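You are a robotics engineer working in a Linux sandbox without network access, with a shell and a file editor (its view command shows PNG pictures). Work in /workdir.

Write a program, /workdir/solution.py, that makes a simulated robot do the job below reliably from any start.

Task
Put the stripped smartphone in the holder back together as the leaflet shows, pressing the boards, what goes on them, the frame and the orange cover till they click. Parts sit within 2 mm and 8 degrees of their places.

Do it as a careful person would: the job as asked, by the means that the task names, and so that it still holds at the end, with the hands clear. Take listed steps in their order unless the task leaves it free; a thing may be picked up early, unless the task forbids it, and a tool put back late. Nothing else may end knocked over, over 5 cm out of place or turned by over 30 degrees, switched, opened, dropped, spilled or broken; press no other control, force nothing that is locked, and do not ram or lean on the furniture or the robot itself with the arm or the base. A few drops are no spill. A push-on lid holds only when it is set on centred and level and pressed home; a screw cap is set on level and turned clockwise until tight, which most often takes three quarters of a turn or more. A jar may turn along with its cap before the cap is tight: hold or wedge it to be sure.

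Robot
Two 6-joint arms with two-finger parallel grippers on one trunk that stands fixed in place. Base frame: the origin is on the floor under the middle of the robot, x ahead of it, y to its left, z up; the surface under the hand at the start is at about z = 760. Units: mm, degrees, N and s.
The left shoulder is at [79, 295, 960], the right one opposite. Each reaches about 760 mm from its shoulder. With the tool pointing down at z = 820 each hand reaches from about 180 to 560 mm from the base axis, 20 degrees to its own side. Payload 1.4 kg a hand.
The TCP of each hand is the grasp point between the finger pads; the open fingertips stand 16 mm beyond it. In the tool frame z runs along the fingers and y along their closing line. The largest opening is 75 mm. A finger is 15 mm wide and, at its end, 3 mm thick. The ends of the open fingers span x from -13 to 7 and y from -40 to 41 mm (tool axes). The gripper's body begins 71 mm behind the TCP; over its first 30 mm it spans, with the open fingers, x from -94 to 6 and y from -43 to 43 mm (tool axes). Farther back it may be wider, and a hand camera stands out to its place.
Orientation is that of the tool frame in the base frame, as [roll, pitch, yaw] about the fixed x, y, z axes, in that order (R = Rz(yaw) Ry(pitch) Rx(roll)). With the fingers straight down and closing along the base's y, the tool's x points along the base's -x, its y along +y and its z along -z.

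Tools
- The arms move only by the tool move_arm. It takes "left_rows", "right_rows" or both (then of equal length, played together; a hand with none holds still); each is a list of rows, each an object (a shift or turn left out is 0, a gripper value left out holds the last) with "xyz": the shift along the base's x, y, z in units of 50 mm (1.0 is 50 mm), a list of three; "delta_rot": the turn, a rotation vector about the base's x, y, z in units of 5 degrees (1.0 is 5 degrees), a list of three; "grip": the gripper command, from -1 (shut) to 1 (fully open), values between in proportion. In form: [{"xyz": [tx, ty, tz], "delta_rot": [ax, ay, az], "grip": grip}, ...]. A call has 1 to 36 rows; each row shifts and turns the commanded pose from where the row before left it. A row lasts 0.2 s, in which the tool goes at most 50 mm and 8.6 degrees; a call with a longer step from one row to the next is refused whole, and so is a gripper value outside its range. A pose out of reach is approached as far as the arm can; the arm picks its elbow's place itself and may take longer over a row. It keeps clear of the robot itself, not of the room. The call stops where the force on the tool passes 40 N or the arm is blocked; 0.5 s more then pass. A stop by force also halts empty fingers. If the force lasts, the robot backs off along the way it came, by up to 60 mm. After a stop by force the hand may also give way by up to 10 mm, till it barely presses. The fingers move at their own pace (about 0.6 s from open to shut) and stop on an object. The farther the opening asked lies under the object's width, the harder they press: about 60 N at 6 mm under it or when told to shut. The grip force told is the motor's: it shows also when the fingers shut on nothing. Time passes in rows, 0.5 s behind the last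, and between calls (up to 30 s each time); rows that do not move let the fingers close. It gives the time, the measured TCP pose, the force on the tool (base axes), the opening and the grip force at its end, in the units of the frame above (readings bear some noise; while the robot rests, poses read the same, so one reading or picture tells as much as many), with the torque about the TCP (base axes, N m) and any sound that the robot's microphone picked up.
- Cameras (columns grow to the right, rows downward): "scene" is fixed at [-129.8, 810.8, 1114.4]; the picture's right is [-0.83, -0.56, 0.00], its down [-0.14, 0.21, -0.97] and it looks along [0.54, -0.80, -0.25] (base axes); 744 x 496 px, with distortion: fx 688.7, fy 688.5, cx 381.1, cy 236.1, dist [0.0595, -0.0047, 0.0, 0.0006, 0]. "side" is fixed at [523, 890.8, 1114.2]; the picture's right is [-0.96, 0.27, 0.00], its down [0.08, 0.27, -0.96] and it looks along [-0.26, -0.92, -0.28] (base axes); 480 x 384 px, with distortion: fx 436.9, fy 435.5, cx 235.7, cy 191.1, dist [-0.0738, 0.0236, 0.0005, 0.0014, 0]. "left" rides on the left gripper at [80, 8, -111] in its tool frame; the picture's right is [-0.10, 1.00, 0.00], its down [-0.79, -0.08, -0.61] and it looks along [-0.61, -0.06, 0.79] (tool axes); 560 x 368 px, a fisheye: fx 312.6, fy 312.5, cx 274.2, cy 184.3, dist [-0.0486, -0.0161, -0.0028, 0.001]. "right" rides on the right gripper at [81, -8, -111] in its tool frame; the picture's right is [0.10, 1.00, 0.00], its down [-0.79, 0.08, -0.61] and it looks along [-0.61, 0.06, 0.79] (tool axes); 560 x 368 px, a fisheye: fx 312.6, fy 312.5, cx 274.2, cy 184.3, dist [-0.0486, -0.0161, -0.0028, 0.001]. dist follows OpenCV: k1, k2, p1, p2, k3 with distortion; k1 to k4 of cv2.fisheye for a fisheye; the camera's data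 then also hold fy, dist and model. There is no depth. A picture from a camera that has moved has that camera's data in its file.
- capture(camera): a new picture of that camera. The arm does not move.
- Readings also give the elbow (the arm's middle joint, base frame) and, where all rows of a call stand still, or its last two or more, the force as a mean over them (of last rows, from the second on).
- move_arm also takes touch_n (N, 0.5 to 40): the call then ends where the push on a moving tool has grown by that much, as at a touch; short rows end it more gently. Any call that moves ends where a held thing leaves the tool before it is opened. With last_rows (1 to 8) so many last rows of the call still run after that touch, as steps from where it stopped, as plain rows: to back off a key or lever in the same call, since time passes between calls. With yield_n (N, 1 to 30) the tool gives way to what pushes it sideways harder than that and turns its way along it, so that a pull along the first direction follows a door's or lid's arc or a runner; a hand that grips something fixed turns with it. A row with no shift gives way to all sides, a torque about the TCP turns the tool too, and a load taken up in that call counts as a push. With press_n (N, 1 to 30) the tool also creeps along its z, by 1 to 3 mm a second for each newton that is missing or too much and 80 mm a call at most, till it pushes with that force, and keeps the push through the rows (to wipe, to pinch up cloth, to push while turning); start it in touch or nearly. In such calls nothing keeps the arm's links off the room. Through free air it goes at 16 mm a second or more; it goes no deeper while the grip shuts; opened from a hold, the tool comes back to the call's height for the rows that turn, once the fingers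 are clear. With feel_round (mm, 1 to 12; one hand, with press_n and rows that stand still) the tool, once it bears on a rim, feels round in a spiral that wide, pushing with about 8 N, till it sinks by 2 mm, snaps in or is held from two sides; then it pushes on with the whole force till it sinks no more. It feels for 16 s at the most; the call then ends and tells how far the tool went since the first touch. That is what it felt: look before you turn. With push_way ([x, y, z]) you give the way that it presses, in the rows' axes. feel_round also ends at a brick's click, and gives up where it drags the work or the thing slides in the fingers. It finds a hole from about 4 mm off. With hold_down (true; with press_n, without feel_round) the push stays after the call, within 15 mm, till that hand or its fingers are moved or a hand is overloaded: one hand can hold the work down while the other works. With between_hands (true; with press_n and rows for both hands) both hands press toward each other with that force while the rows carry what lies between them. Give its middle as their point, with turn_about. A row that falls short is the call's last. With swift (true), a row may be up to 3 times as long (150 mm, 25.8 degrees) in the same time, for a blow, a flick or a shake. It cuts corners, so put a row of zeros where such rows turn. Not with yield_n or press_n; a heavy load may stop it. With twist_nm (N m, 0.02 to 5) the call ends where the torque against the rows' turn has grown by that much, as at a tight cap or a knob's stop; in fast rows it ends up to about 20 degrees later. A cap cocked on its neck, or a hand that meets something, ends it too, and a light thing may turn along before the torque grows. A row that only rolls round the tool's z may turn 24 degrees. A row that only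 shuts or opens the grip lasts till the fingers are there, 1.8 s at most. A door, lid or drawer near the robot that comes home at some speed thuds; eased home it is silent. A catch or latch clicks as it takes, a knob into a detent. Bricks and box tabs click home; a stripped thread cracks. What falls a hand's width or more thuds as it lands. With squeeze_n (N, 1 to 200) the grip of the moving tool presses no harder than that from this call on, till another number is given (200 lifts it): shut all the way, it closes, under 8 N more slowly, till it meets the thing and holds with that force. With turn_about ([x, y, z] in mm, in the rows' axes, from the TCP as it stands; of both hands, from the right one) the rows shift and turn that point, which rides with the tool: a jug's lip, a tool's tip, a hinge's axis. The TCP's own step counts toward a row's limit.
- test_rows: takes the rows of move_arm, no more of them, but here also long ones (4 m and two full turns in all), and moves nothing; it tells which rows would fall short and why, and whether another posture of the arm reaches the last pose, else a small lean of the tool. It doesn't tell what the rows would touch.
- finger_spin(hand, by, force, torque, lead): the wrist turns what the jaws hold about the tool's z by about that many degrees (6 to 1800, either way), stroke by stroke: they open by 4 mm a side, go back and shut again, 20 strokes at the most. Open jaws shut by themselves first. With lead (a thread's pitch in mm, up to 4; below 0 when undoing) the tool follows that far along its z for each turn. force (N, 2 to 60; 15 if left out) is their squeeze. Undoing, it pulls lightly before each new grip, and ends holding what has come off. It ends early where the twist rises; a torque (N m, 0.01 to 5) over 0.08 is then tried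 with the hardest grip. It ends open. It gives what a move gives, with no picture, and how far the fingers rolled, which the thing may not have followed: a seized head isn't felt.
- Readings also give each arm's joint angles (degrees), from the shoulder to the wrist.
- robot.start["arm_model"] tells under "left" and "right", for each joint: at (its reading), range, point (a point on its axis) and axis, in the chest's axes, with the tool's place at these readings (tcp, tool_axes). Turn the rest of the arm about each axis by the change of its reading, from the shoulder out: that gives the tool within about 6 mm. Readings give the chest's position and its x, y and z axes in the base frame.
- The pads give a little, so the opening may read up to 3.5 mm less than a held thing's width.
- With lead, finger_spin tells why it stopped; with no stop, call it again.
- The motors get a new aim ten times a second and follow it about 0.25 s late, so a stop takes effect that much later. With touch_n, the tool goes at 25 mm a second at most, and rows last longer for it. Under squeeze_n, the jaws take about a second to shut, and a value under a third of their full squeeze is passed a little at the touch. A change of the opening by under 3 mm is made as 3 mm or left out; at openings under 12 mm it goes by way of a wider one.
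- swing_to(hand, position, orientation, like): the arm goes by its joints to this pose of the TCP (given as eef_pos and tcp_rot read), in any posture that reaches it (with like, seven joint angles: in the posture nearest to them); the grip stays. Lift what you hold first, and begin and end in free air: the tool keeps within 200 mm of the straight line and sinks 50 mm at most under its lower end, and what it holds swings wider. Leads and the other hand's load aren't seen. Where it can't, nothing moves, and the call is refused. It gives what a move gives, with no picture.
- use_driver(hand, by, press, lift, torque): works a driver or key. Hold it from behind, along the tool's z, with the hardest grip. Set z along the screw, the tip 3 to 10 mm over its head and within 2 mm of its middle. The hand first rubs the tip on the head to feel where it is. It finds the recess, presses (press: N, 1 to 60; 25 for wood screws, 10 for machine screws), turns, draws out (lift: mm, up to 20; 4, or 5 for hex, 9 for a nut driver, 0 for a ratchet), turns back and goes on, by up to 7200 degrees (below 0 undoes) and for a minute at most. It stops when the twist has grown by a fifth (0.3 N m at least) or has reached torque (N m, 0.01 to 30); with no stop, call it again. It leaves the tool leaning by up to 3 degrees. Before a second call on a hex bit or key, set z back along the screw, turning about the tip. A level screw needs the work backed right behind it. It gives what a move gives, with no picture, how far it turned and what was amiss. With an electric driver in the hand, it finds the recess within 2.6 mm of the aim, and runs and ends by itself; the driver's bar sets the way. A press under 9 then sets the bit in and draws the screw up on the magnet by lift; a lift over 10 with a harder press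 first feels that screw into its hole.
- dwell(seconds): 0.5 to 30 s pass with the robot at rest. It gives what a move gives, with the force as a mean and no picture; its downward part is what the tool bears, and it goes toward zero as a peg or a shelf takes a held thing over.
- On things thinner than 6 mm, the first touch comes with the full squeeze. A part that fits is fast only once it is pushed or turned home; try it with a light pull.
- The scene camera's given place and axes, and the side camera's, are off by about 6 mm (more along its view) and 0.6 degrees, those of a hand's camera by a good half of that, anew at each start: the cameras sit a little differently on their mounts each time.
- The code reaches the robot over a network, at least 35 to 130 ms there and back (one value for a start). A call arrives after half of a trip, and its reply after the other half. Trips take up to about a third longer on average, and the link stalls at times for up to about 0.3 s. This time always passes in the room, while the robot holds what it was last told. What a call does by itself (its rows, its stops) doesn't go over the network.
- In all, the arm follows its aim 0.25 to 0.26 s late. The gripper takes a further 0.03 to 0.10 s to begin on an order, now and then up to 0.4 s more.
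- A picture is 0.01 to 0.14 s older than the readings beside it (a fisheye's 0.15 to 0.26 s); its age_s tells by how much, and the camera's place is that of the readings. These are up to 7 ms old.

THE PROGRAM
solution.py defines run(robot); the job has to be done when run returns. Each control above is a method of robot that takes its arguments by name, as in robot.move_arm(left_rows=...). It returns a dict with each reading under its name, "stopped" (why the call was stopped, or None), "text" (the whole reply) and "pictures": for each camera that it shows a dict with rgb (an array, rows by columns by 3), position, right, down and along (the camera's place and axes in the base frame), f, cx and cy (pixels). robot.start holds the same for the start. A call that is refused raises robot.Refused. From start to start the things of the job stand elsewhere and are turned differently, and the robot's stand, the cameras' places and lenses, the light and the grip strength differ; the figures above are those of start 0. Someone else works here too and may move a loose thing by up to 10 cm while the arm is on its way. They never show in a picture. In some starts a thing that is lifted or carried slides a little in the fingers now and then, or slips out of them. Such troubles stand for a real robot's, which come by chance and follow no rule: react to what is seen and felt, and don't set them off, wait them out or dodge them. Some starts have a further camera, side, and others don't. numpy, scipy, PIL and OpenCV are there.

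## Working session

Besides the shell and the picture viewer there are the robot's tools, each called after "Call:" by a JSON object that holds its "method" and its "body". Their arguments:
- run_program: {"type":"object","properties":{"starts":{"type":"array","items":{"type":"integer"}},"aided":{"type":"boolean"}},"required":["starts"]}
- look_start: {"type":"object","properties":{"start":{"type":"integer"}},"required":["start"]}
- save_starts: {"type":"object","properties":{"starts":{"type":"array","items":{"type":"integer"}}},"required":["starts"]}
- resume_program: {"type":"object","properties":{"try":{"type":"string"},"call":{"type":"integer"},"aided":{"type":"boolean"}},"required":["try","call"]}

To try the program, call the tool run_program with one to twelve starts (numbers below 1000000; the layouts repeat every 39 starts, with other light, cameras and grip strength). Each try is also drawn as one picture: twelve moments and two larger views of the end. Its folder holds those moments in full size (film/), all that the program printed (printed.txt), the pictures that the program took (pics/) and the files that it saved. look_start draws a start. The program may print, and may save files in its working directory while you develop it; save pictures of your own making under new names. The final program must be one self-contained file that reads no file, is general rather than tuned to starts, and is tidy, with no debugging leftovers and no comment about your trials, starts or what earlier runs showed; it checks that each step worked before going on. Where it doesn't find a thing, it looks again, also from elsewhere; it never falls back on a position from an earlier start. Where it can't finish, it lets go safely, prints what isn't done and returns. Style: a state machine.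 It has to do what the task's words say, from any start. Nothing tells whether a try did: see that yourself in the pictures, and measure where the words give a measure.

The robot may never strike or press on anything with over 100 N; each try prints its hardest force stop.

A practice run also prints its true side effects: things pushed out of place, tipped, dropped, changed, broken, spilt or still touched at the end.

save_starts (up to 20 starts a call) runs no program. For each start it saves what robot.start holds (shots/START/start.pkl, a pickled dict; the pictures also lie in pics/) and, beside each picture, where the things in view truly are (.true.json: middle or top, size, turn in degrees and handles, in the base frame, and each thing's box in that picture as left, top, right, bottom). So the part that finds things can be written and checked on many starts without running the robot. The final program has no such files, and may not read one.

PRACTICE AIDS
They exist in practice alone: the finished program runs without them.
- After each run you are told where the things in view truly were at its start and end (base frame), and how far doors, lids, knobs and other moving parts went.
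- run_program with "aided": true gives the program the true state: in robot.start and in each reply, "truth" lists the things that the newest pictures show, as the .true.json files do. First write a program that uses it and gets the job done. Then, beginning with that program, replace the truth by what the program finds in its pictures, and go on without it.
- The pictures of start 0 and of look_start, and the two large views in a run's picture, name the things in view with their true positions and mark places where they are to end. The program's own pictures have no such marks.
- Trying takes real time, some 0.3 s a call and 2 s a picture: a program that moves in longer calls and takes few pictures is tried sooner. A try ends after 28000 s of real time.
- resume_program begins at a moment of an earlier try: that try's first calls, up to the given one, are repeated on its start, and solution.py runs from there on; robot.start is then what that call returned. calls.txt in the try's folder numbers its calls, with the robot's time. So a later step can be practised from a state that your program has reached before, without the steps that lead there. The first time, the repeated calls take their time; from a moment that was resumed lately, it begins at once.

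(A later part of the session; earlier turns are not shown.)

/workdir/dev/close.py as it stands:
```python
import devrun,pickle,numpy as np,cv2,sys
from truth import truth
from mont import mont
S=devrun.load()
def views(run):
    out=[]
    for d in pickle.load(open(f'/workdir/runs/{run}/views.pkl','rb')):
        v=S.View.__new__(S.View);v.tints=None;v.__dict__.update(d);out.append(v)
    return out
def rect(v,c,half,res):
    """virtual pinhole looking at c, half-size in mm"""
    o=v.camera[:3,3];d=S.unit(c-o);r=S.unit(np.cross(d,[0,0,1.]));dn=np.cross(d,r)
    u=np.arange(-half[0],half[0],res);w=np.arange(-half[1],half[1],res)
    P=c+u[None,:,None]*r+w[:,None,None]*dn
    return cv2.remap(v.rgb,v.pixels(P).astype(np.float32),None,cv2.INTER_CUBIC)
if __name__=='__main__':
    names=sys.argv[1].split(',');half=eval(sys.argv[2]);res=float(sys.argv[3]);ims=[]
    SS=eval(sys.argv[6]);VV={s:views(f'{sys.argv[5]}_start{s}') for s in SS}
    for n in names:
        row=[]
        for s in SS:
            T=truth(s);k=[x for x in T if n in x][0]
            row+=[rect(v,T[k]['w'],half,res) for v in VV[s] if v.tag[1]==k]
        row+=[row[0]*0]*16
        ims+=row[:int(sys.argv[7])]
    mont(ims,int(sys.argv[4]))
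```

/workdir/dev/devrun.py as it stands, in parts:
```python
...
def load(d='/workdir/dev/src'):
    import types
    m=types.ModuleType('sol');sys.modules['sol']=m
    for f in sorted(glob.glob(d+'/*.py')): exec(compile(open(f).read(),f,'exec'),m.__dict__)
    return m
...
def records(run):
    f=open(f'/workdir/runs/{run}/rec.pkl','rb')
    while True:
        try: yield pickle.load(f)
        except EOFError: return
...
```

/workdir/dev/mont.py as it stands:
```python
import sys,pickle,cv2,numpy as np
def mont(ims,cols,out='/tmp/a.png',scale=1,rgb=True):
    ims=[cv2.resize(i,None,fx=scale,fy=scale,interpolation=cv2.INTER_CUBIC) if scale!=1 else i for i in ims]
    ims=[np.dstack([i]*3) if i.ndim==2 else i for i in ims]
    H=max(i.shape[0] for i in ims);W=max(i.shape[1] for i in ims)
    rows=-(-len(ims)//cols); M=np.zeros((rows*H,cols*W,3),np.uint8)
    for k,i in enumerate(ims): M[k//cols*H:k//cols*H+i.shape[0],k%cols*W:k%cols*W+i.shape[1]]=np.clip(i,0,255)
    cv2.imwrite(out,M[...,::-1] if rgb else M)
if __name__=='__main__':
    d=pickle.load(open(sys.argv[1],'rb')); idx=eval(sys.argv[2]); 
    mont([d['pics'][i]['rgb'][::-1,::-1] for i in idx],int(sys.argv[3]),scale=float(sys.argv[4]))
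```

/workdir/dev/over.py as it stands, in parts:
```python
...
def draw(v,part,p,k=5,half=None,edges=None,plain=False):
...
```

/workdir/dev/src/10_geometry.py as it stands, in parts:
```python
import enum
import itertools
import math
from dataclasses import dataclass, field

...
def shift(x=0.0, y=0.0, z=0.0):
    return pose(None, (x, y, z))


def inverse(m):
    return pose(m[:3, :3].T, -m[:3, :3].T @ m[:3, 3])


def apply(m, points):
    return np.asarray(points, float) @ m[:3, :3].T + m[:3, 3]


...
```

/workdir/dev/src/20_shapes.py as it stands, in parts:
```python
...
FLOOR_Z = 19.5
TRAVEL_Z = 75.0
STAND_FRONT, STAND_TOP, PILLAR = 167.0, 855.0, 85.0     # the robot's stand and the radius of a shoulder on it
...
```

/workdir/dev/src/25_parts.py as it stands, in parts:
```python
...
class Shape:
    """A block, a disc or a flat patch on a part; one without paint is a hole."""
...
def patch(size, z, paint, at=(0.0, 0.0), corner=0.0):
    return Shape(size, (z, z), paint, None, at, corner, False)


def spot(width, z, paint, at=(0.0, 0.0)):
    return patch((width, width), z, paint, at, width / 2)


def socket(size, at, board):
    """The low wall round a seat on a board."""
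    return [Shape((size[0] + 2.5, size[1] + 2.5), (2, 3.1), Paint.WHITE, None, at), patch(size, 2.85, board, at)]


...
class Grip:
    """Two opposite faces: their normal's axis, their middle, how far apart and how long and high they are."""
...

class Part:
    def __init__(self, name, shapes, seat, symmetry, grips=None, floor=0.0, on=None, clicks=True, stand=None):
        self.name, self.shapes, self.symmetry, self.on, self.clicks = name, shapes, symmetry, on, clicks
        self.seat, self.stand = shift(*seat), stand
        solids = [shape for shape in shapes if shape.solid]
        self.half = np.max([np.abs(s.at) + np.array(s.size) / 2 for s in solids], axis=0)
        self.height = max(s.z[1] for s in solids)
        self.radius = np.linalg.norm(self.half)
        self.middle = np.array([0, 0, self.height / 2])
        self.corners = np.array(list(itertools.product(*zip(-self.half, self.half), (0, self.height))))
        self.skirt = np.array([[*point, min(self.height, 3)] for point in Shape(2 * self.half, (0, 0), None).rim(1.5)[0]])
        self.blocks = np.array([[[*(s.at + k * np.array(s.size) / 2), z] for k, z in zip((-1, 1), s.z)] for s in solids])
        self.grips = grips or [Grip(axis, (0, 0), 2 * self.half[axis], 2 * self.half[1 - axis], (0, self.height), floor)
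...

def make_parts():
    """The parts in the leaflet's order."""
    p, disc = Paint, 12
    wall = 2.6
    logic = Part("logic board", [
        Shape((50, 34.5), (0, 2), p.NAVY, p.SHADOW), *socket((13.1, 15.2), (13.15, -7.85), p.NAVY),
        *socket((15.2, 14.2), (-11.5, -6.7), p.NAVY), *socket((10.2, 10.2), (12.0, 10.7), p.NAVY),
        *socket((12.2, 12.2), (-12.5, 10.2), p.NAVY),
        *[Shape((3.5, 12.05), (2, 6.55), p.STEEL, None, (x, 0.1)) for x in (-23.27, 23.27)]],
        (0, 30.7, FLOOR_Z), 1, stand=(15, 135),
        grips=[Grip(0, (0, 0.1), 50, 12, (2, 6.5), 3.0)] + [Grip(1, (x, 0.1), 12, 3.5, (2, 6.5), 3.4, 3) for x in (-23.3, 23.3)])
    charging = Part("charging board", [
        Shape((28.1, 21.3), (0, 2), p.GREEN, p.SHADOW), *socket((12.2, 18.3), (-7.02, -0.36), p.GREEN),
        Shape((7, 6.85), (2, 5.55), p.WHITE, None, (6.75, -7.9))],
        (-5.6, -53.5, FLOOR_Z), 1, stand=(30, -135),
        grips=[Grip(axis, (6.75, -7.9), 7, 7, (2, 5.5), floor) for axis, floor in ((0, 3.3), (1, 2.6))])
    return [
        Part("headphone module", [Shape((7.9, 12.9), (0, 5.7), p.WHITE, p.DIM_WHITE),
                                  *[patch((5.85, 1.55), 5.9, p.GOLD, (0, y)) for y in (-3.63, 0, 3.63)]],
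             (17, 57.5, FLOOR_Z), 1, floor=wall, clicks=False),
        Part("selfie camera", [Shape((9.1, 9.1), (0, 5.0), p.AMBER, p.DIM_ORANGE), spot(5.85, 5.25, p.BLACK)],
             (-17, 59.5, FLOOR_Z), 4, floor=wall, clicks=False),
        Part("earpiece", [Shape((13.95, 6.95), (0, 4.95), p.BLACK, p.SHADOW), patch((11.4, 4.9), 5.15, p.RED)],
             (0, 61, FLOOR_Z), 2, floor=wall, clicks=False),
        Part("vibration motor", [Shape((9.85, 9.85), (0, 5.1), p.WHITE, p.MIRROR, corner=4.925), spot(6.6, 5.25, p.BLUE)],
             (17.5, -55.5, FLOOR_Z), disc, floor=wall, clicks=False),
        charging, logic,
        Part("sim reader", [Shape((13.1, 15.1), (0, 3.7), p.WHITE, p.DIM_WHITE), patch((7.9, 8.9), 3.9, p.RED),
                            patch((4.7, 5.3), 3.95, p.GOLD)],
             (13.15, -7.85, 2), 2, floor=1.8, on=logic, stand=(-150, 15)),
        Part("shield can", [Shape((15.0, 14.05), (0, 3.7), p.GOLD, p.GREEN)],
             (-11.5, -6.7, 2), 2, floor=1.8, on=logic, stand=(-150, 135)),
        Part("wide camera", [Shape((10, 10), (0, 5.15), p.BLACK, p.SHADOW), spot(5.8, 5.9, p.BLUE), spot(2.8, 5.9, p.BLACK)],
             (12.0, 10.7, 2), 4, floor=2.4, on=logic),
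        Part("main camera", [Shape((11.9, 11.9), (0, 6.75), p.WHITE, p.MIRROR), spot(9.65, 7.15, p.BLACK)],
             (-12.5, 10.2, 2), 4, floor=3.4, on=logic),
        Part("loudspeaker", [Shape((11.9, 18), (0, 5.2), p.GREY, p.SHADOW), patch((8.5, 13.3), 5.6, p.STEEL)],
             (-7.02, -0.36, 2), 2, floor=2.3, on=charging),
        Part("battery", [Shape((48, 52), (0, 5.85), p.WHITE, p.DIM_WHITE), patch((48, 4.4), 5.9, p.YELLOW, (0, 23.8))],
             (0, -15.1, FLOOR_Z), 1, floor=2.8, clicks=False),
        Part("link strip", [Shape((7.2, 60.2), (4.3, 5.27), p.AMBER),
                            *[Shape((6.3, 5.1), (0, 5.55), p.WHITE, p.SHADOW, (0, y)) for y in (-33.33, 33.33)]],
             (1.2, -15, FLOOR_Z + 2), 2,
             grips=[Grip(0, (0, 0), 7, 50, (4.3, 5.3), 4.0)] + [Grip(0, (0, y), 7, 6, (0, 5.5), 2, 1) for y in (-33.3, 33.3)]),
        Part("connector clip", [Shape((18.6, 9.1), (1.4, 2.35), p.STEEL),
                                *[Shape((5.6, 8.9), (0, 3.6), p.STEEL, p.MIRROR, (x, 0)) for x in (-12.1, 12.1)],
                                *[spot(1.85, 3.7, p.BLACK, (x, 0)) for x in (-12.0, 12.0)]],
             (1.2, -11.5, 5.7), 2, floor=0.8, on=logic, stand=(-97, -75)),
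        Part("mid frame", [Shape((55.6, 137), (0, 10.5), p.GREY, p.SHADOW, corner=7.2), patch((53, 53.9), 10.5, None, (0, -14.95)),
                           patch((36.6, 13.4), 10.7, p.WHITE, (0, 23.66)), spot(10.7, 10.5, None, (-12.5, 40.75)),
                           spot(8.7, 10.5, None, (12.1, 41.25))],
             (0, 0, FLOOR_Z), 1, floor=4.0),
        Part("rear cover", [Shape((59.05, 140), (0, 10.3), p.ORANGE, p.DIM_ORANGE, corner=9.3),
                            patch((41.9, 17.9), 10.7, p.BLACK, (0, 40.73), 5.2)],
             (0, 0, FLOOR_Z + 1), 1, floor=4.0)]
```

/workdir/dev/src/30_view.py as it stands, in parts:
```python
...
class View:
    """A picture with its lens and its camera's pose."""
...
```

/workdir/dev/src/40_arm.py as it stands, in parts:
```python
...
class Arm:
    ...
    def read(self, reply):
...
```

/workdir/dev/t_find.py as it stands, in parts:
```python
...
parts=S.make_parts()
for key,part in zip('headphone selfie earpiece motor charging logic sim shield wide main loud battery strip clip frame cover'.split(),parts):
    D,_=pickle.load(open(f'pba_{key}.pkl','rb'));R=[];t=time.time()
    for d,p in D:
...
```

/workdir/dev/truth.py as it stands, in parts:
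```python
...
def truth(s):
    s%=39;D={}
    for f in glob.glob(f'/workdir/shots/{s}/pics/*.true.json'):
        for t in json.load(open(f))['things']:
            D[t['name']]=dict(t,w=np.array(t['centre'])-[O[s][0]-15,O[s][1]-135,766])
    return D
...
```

View /tmp/b.png

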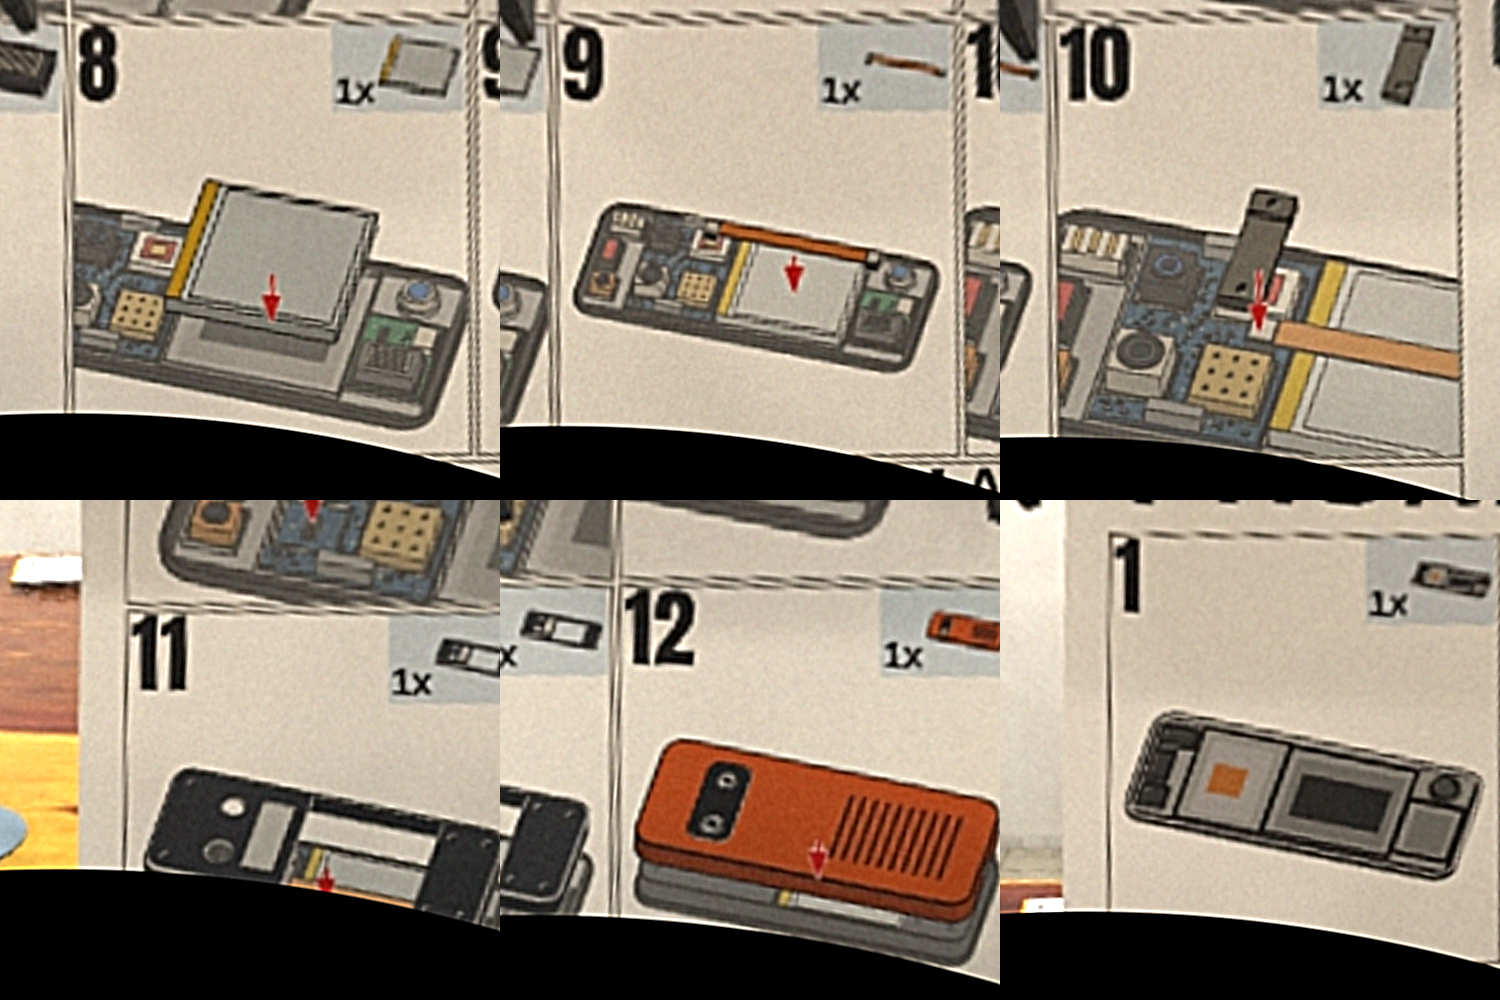

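```bash
cd /workdir/dev; cp -r src src_021; python3 - <<'EOF'
import re
def sub(f,a,b,n=1):
    s=open('src/'+f).read(); assert a in s,(f,a); open('src/'+f,'w').write(s.replace(a,b,n))
sub('10_geometry.py','import enum\n','import copy\nimport enum\n')
sub('10_geometry.py','from dataclasses import dataclass, field','from collections import Counter\nfrom dataclasses import dataclass, replace')
sub('20_shapes.py','TRAVEL_Z = 75.0','TRAVEL_Z = 68.0')
# ---- parts
sub('25_parts.py','''class Part:
    def __init__(self, name, shapes, seat, symmetry, grips=None, floor=0.0, on=None, clicks=True, stand=None):
        self.name, self.shapes, self.symmetry, self.on, self.clicks = name, shapes, symmetry, on, clicks
        self.seat, self.stand = shift(*seat), stand
''','''class Guide(enum.Enum):
    """What leads a part into its seat; the value is the way to draw its low corner, outwards or inwards."""
    POCKET = 1
    NOTHING = 0
    LID = -1


class Part:
    """A part with its seat (on the phone or on a board), the height of the rim round that, and where to press it."""

    def __init__(self, name, shapes, seat, symmetry, rim, grips=None, floor=0.0, on=None, guide=Guide.POCKET,
                 clicks=True, press=(0, 0, 0), on_stand=False):
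        self.name, self.shapes, self.symmetry, self.on, self.clicks = name, shapes, symmetry, on, clicks
        self.seat, self.rim, self.guide, self.on_stand = shift(*seat), rim, guide, on_stand
        self.press_at, self.press_opening = np.array(press[:2], float), press[2]
''')
s=open('src/25_parts.py').read()
s=s[:s.index('def make_parts():')]+'''def make_parts():
    """The parts in the leaflet's order."""
    p = Paint
    loose = dict(rim=2.1, floor=2.6, clicks=False)
    logic = Part("logic board", [
        Shape((50, 34.5), (0, 2), p.NAVY, p.SHADOW), *socket((13.1, 15.2), (13.15, -7.85), p.NAVY),
        *socket((15.2, 14.2), (-11.5, -6.7), p.NAVY), *socket((10.2, 10.2), (12.0, 10.7), p.NAVY),
        *socket((12.2, 12.2), (-12.5, 10.2), p.NAVY),
        *[Shape((3.5, 12.05), (2, 6.55), p.STEEL, None, (x, 0.1)) for x in (-23.27, 23.27)]],
        (0, 30.7, FLOOR_Z), 1, 2.1, on_stand=True,
        grips=[Grip(0, (0, 0.1), 50, 12, (2, 6.5), 3.0)] + [Grip(1, (x, 0.1), 12, 3.5, (2, 6.5), 3.4, 3) for x in (-23.3, 23.3)])
    charging = Part("charging board", [
        Shape((28.1, 21.3), (0, 2), p.GREEN, p.SHADOW), *socket((12.2, 18.3), (-7.02, -0.36), p.GREEN),
        Shape((7, 6.85), (2, 5.55), p.WHITE, None, (6.75, -7.9))],
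        (-5.6, -53.5, FLOOR_Z), 1, 2.1, on_stand=True, press=(-1, 2, 0),
        grips=[Grip(axis, (6.75, -7.9), 7, 7, (2, 5.5), floor) for axis, floor in ((0, 3.3), (1, 2.7))])
    return [
        Part("headphone module", [Shape((7.9, 12.9), (0, 5.7), p.WHITE, p.DIM_WHITE),
                                  *[patch((5.85, 1.55), 5.9, p.GOLD, (0, y)) for y in (-3.63, 0, 3.63)]],
             (17, 57.8, FLOOR_Z), 2, **loose),
        Part("selfie camera", [Shape((9.1, 9.1), (0, 5.0), p.AMBER, p.DIM_ORANGE), spot(5.85, 5.25, p.BLACK)],
             (-17, 59.5, FLOOR_Z), 4, **loose),
        Part("earpiece", [Shape((13.95, 6.95), (0, 4.95), p.BLACK, p.SHADOW), patch((11.4, 4.9), 5.15, p.RED)],
             (0, 61, FLOOR_Z), 2, **loose),
        Part("vibration motor", [Shape((9.85, 9.85), (0, 5.1), p.WHITE, p.MIRROR, corner=4.925), spot(6.6, 5.25, p.BLUE)],
             (17.5, -55.5, FLOOR_Z), 12, **loose),
        charging, logic,
        Part("sim reader", [Shape((13.1, 15.1), (0, 3.7), p.WHITE, p.DIM_WHITE), patch((7.9, 8.9), 3.9, p.RED),
                            patch((4.7, 5.3), 3.95, p.GOLD)],
             (13.15, -7.85, 2), 2, 1.6, floor=1.6, on=logic, on_stand=True),
        Part("shield can", [Shape((15.0, 14.05), (0, 3.7), p.GOLD, p.GREEN)],
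             (-11.6, -8.2, 2), 2, 1.6, floor=1.6, on=logic, on_stand=True),
        Part("wide camera", [Shape((10, 10), (0, 5.15), p.BLACK, p.SHADOW), spot(5.8, 5.9, p.BLUE), spot(2.8, 5.9, p.BLACK)],
             (12.0, 10.7, 2), 4, 1.6, floor=2.4, on=logic),
        Part("main camera", [Shape((11.9, 11.9), (0, 6.75), p.WHITE, p.MIRROR), spot(9.65, 7.15, p.BLACK)],
             (-12.5, 10.2, 2), 4, 1.6, floor=3.4, on=logic),
        Part("loudspeaker", [Shape((11.9, 18), (0, 5.2), p.GREY, p.SHADOW), patch((8.5, 13.3), 5.6, p.STEEL)],
             (-6.7, -0.6, 2), 2, 1.6, floor=2.3, on=charging),
        Part("battery", [Shape((48, 52), (0, 5.85), p.WHITE, p.DIM_WHITE), patch((48, 4.4), 5.9, p.YELLOW, (0, 23.8))],
             (0, -15.1, FLOOR_Z), 1, **loose),
        Part("link strip", [Shape((7.2, 60.2), (4.3, 5.27), p.AMBER),
                            *[Shape((6.3, 5.1), (0, 5.55), p.WHITE, p.SHADOW, (0, y)) for y in (-33.33, 33.33)]],
             (1.4, -14.7, FLOOR_Z + 2), 2, 1.6, guide=Guide.NOTHING, press=(0, 0, 64),
             grips=[Grip(0, (0, 0), 7, 30, (4.3, 5.3), 3.3), Grip(0, (0, -33.3), 7, 6, (0, 5.5), 2, 1)]),
        Part("connector clip", [Shape((18.6, 9.1), (1.4, 2.35), p.STEEL),
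                                *[Shape((5.6, 8.9), (0, 3.6), p.STEEL, p.MIRROR, (x, 0)) for x in (-12.1, 12.1)],
                                *[spot(1.85, 3.7, p.BLACK, (x, 0)) for x in (-12.0, 12.0)]],
             (1.4, -11.7, 5.7), 2, 0.8, floor=1.0, on=logic, guide=Guide.NOTHING, on_stand=True),
        Part("mid frame", [Shape((55.6, 137), (0, 10.5), p.GREY, p.SHADOW, corner=7.2), patch((53, 53.9), 10.5, None, (0, -14.95)),
                           patch((36.6, 13.4), 10.7, p.WHITE, (0, 23.66)), spot(10.7, 10.5, None, (-12.5, 40.75)),
                           spot(8.7, 10.5, None, (12.1, 41.25))],
             (0, 0, FLOOR_Z), 1, 4.0, floor=4.0, guide=Guide.LID, press=(0, -13, 66)),
        Part("rear cover", [Shape((59.05, 140), (0, 10.3), p.ORANGE, p.DIM_ORANGE, corner=9.3),
                            patch((41.9, 17.9), 10.7, p.BLACK, (0, 40.73), 5.2)],
             (0, 0, FLOOR_Z + 1), 1, 7.0, floor=4.0, guide=Guide.LID, press=(0, 0, 40))]
'''
open('src/25_parts.py','w').write(s)
EOF
python3 over.py 021_start28 headph "[0,1,2,3]"
```

```text
(no output)
```

View /tmp/a.png

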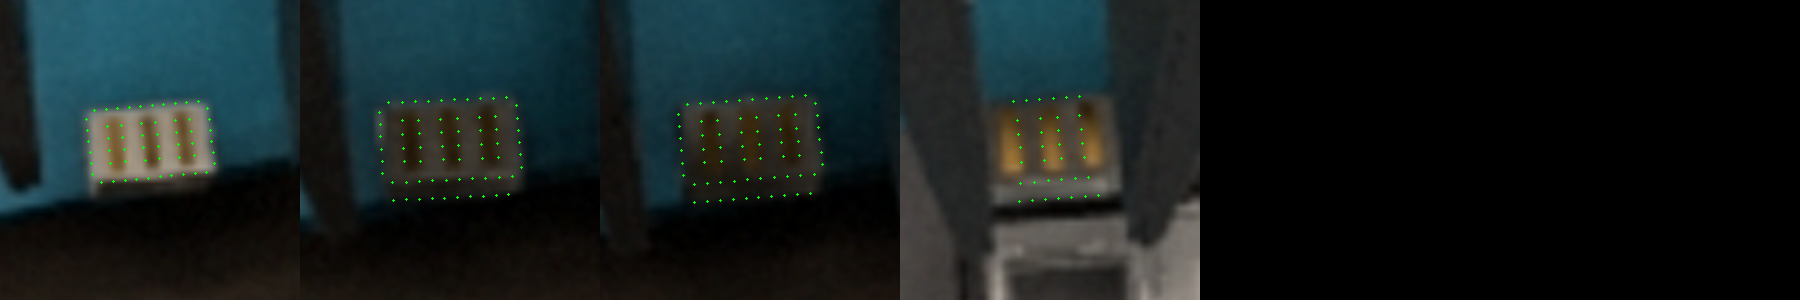

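```bash
cd /workdir/dev; python3 - <<'EOF'
from truth import truth
TT=[truth(s) for s in range(39)]
for n in TT[0]:
    y=sorted(int(t[n]['yaw']) for t in TT if not t[n]['tilt'])
    if y[0]!=y[-1]: print(n,y[0],y[-1],y[::4])
from close import *
import pickle
from over import draw
from mont import mont
part=S.make_parts()[0]
D,_=pickle.load(open('pba_headphone.pkl','rb'));ims=[]
for d,p in D:
    v=S.View.__new__(S.View);v.__dict__.update(d)
    e=S.apply(S.inverse(p),v.camera[:3,3])
    if np.linalg.norm(e)<185:
        im=draw(v,part,p,6,22,plain=True);im=np.clip(im*(200/np.percentile(im,99)),0,255).astype(np.uint8)
        az=np.degrees(np.arctan2(e[1],e[0]));cv2.putText(im,'%d'%az,(5,20),0,.7,(255,255,0),2);ims.append((az,im))
ims.sort(key=lambda x:x[0]);print(len(ims));mont([i for _,i in ims[::max(1,len(ims)//21)]][:28],7)
EOF
```

```text
earpiece -177 175 [-177, -139, -82, -23, 26, 60, 104, 123, 145, 175]
selfie camera -177 175 [-177, -137, -91, -44, -8, 40, 52, 73, 114, 159]
headphone module -168 179 [-168, -109, -90, -49, -8, 12, 47, 117, 169]
vibration motor -179 177 [-179, -146, -109, -37, -17, 1, 52, 67, 87, 177]
slim battery -177 176 [-177, -161, -132, -90, 14, 32, 94, 118, 141, 171]
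main camera -177 176 [-177, -133, -80, -17, 13, 66, 87, 115, 137]
wide camera -170 174 [-170, -104, -31, -2, 40, 71, 96, 129, 142, 174]
loudspeaker -178 178 [-178, -83, -28, 16, 41, 78, 119, 127, 169, 178]
link strip -173 152 [-173, -123, -75, 14, 51, 73, 102, 152]
mid frame -176 177 [-176, -114, -90, -72, -52, 12, 18, 103, 158]
rear cover -172 146 [-172, -112, -90, -69, -22, 6, 41, 93, 146]
9
```

View /tmp/a.png

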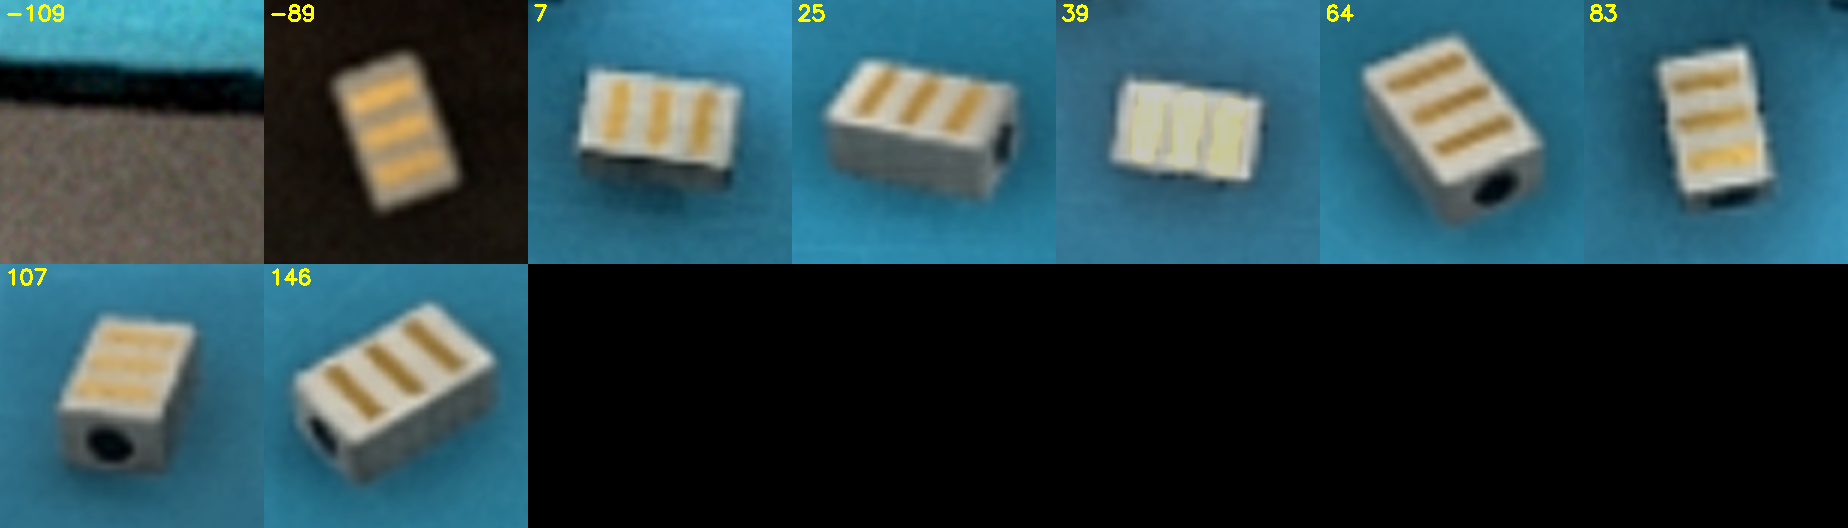

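```bash
cd /workdir/dev; python3 - <<'EOF'
from close import *
import pickle
from over import draw
from mont import mont
parts=dict(zip('headphone selfie earpiece motor charging logic sim shield wide main loud battery strip clip frame cover'.split(),S.make_parts()))
out=[]
for key in 'selfie earpiece motor wide main loud sim shield'.split():
    part=parts[key];D,_=pickle.load(open(f'pba_{key}.pkl','rb'));ims=[]
    for d,p in D:
        v=S.View.__new__(S.View);v.__dict__.update(d)
        e=S.apply(S.inverse(p),v.camera[:3,3])
        if np.linalg.norm(e)<200 and e[2]/np.linalg.norm(e)<.93:
            im=draw(v,part,p,4,24,plain=True);im=np.clip(im*(220/np.percentile(im,99.5)),0,255).astype(np.uint8)
            az=np.degrees(np.arctan2(e[1],e[0]));cv2.putText(im,'%d'%az,(5,20),0,.6,(255,255,0),2);ims.append((az,im))
    ims.sort(key=lambda x:x[0]);out+=[ims[int(i)][1] for i in np.linspace(0,len(ims)-1,9)]
mont(out,9)
EOF
```

```text
(no output)
```

View /tmp/a.png

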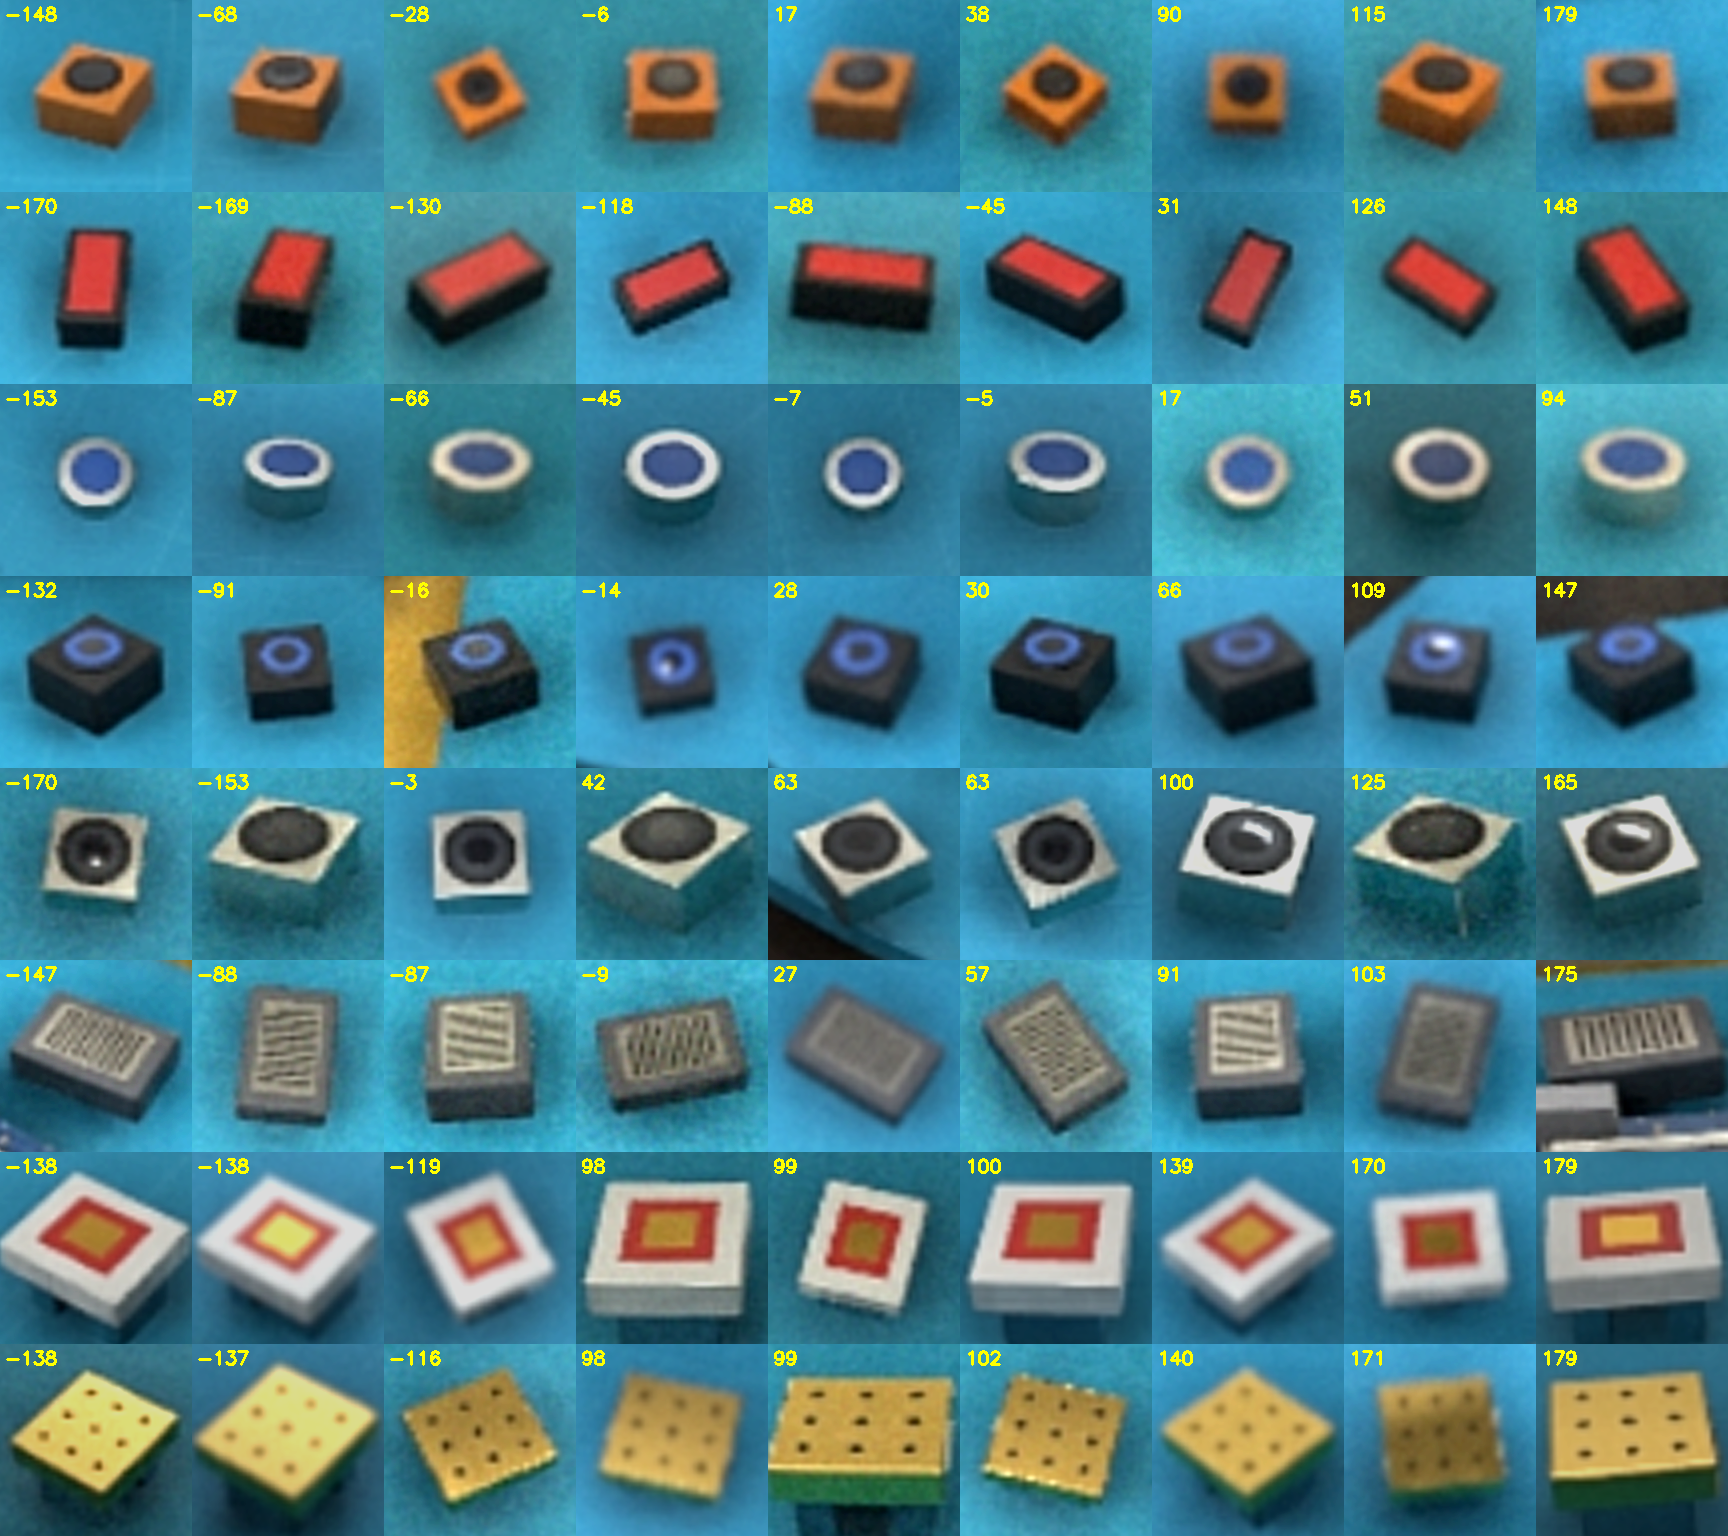

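```bash
cd /workdir/dev; python3 - <<'EOF'
import devrun,collections,glob
C=collections.Counter();H=collections.Counter();done=0
for run in [r.split('/')[-1] for r in glob.glob('../runs/02[01]_*')]:
  for name,kw,r in devrun.records(run):
    if name=='capture' and not done: print({k:(v if k!='pictures' else list(v)) for k,v in r.items()});done=1
    if r.get('stopped'): C[r['stopped'][:110]]+=1
    if r.get('heard'): H[(name,str(r['heard']))]+=1
print(C,H)
EOF
```

```text
{'stopped': None, 'text': 'taken', 'taken': '', 'pictures': ['left']}
Counter({'stopped in row 8 (left hand): the arm was blocked; the commanded pose is now the measured one': 1, 'stopped in row 3 (left hand): the force on the tool passed its limit at 40 N (the readings are from after the ': 1, 'stopped in row 4 (right hand): the arm was blocked; the commanded pose is now the measured one': 1, 'stopped in row 9 (left hand): the arm was blocked (hand on something outside); the commanded pose is now the m': 1, 'stopped in row 3 (right hand): the held thing left the tool; the commanded pose is now the measured one': 1}) Counter({('move_arm', 'snap'): 9})
```

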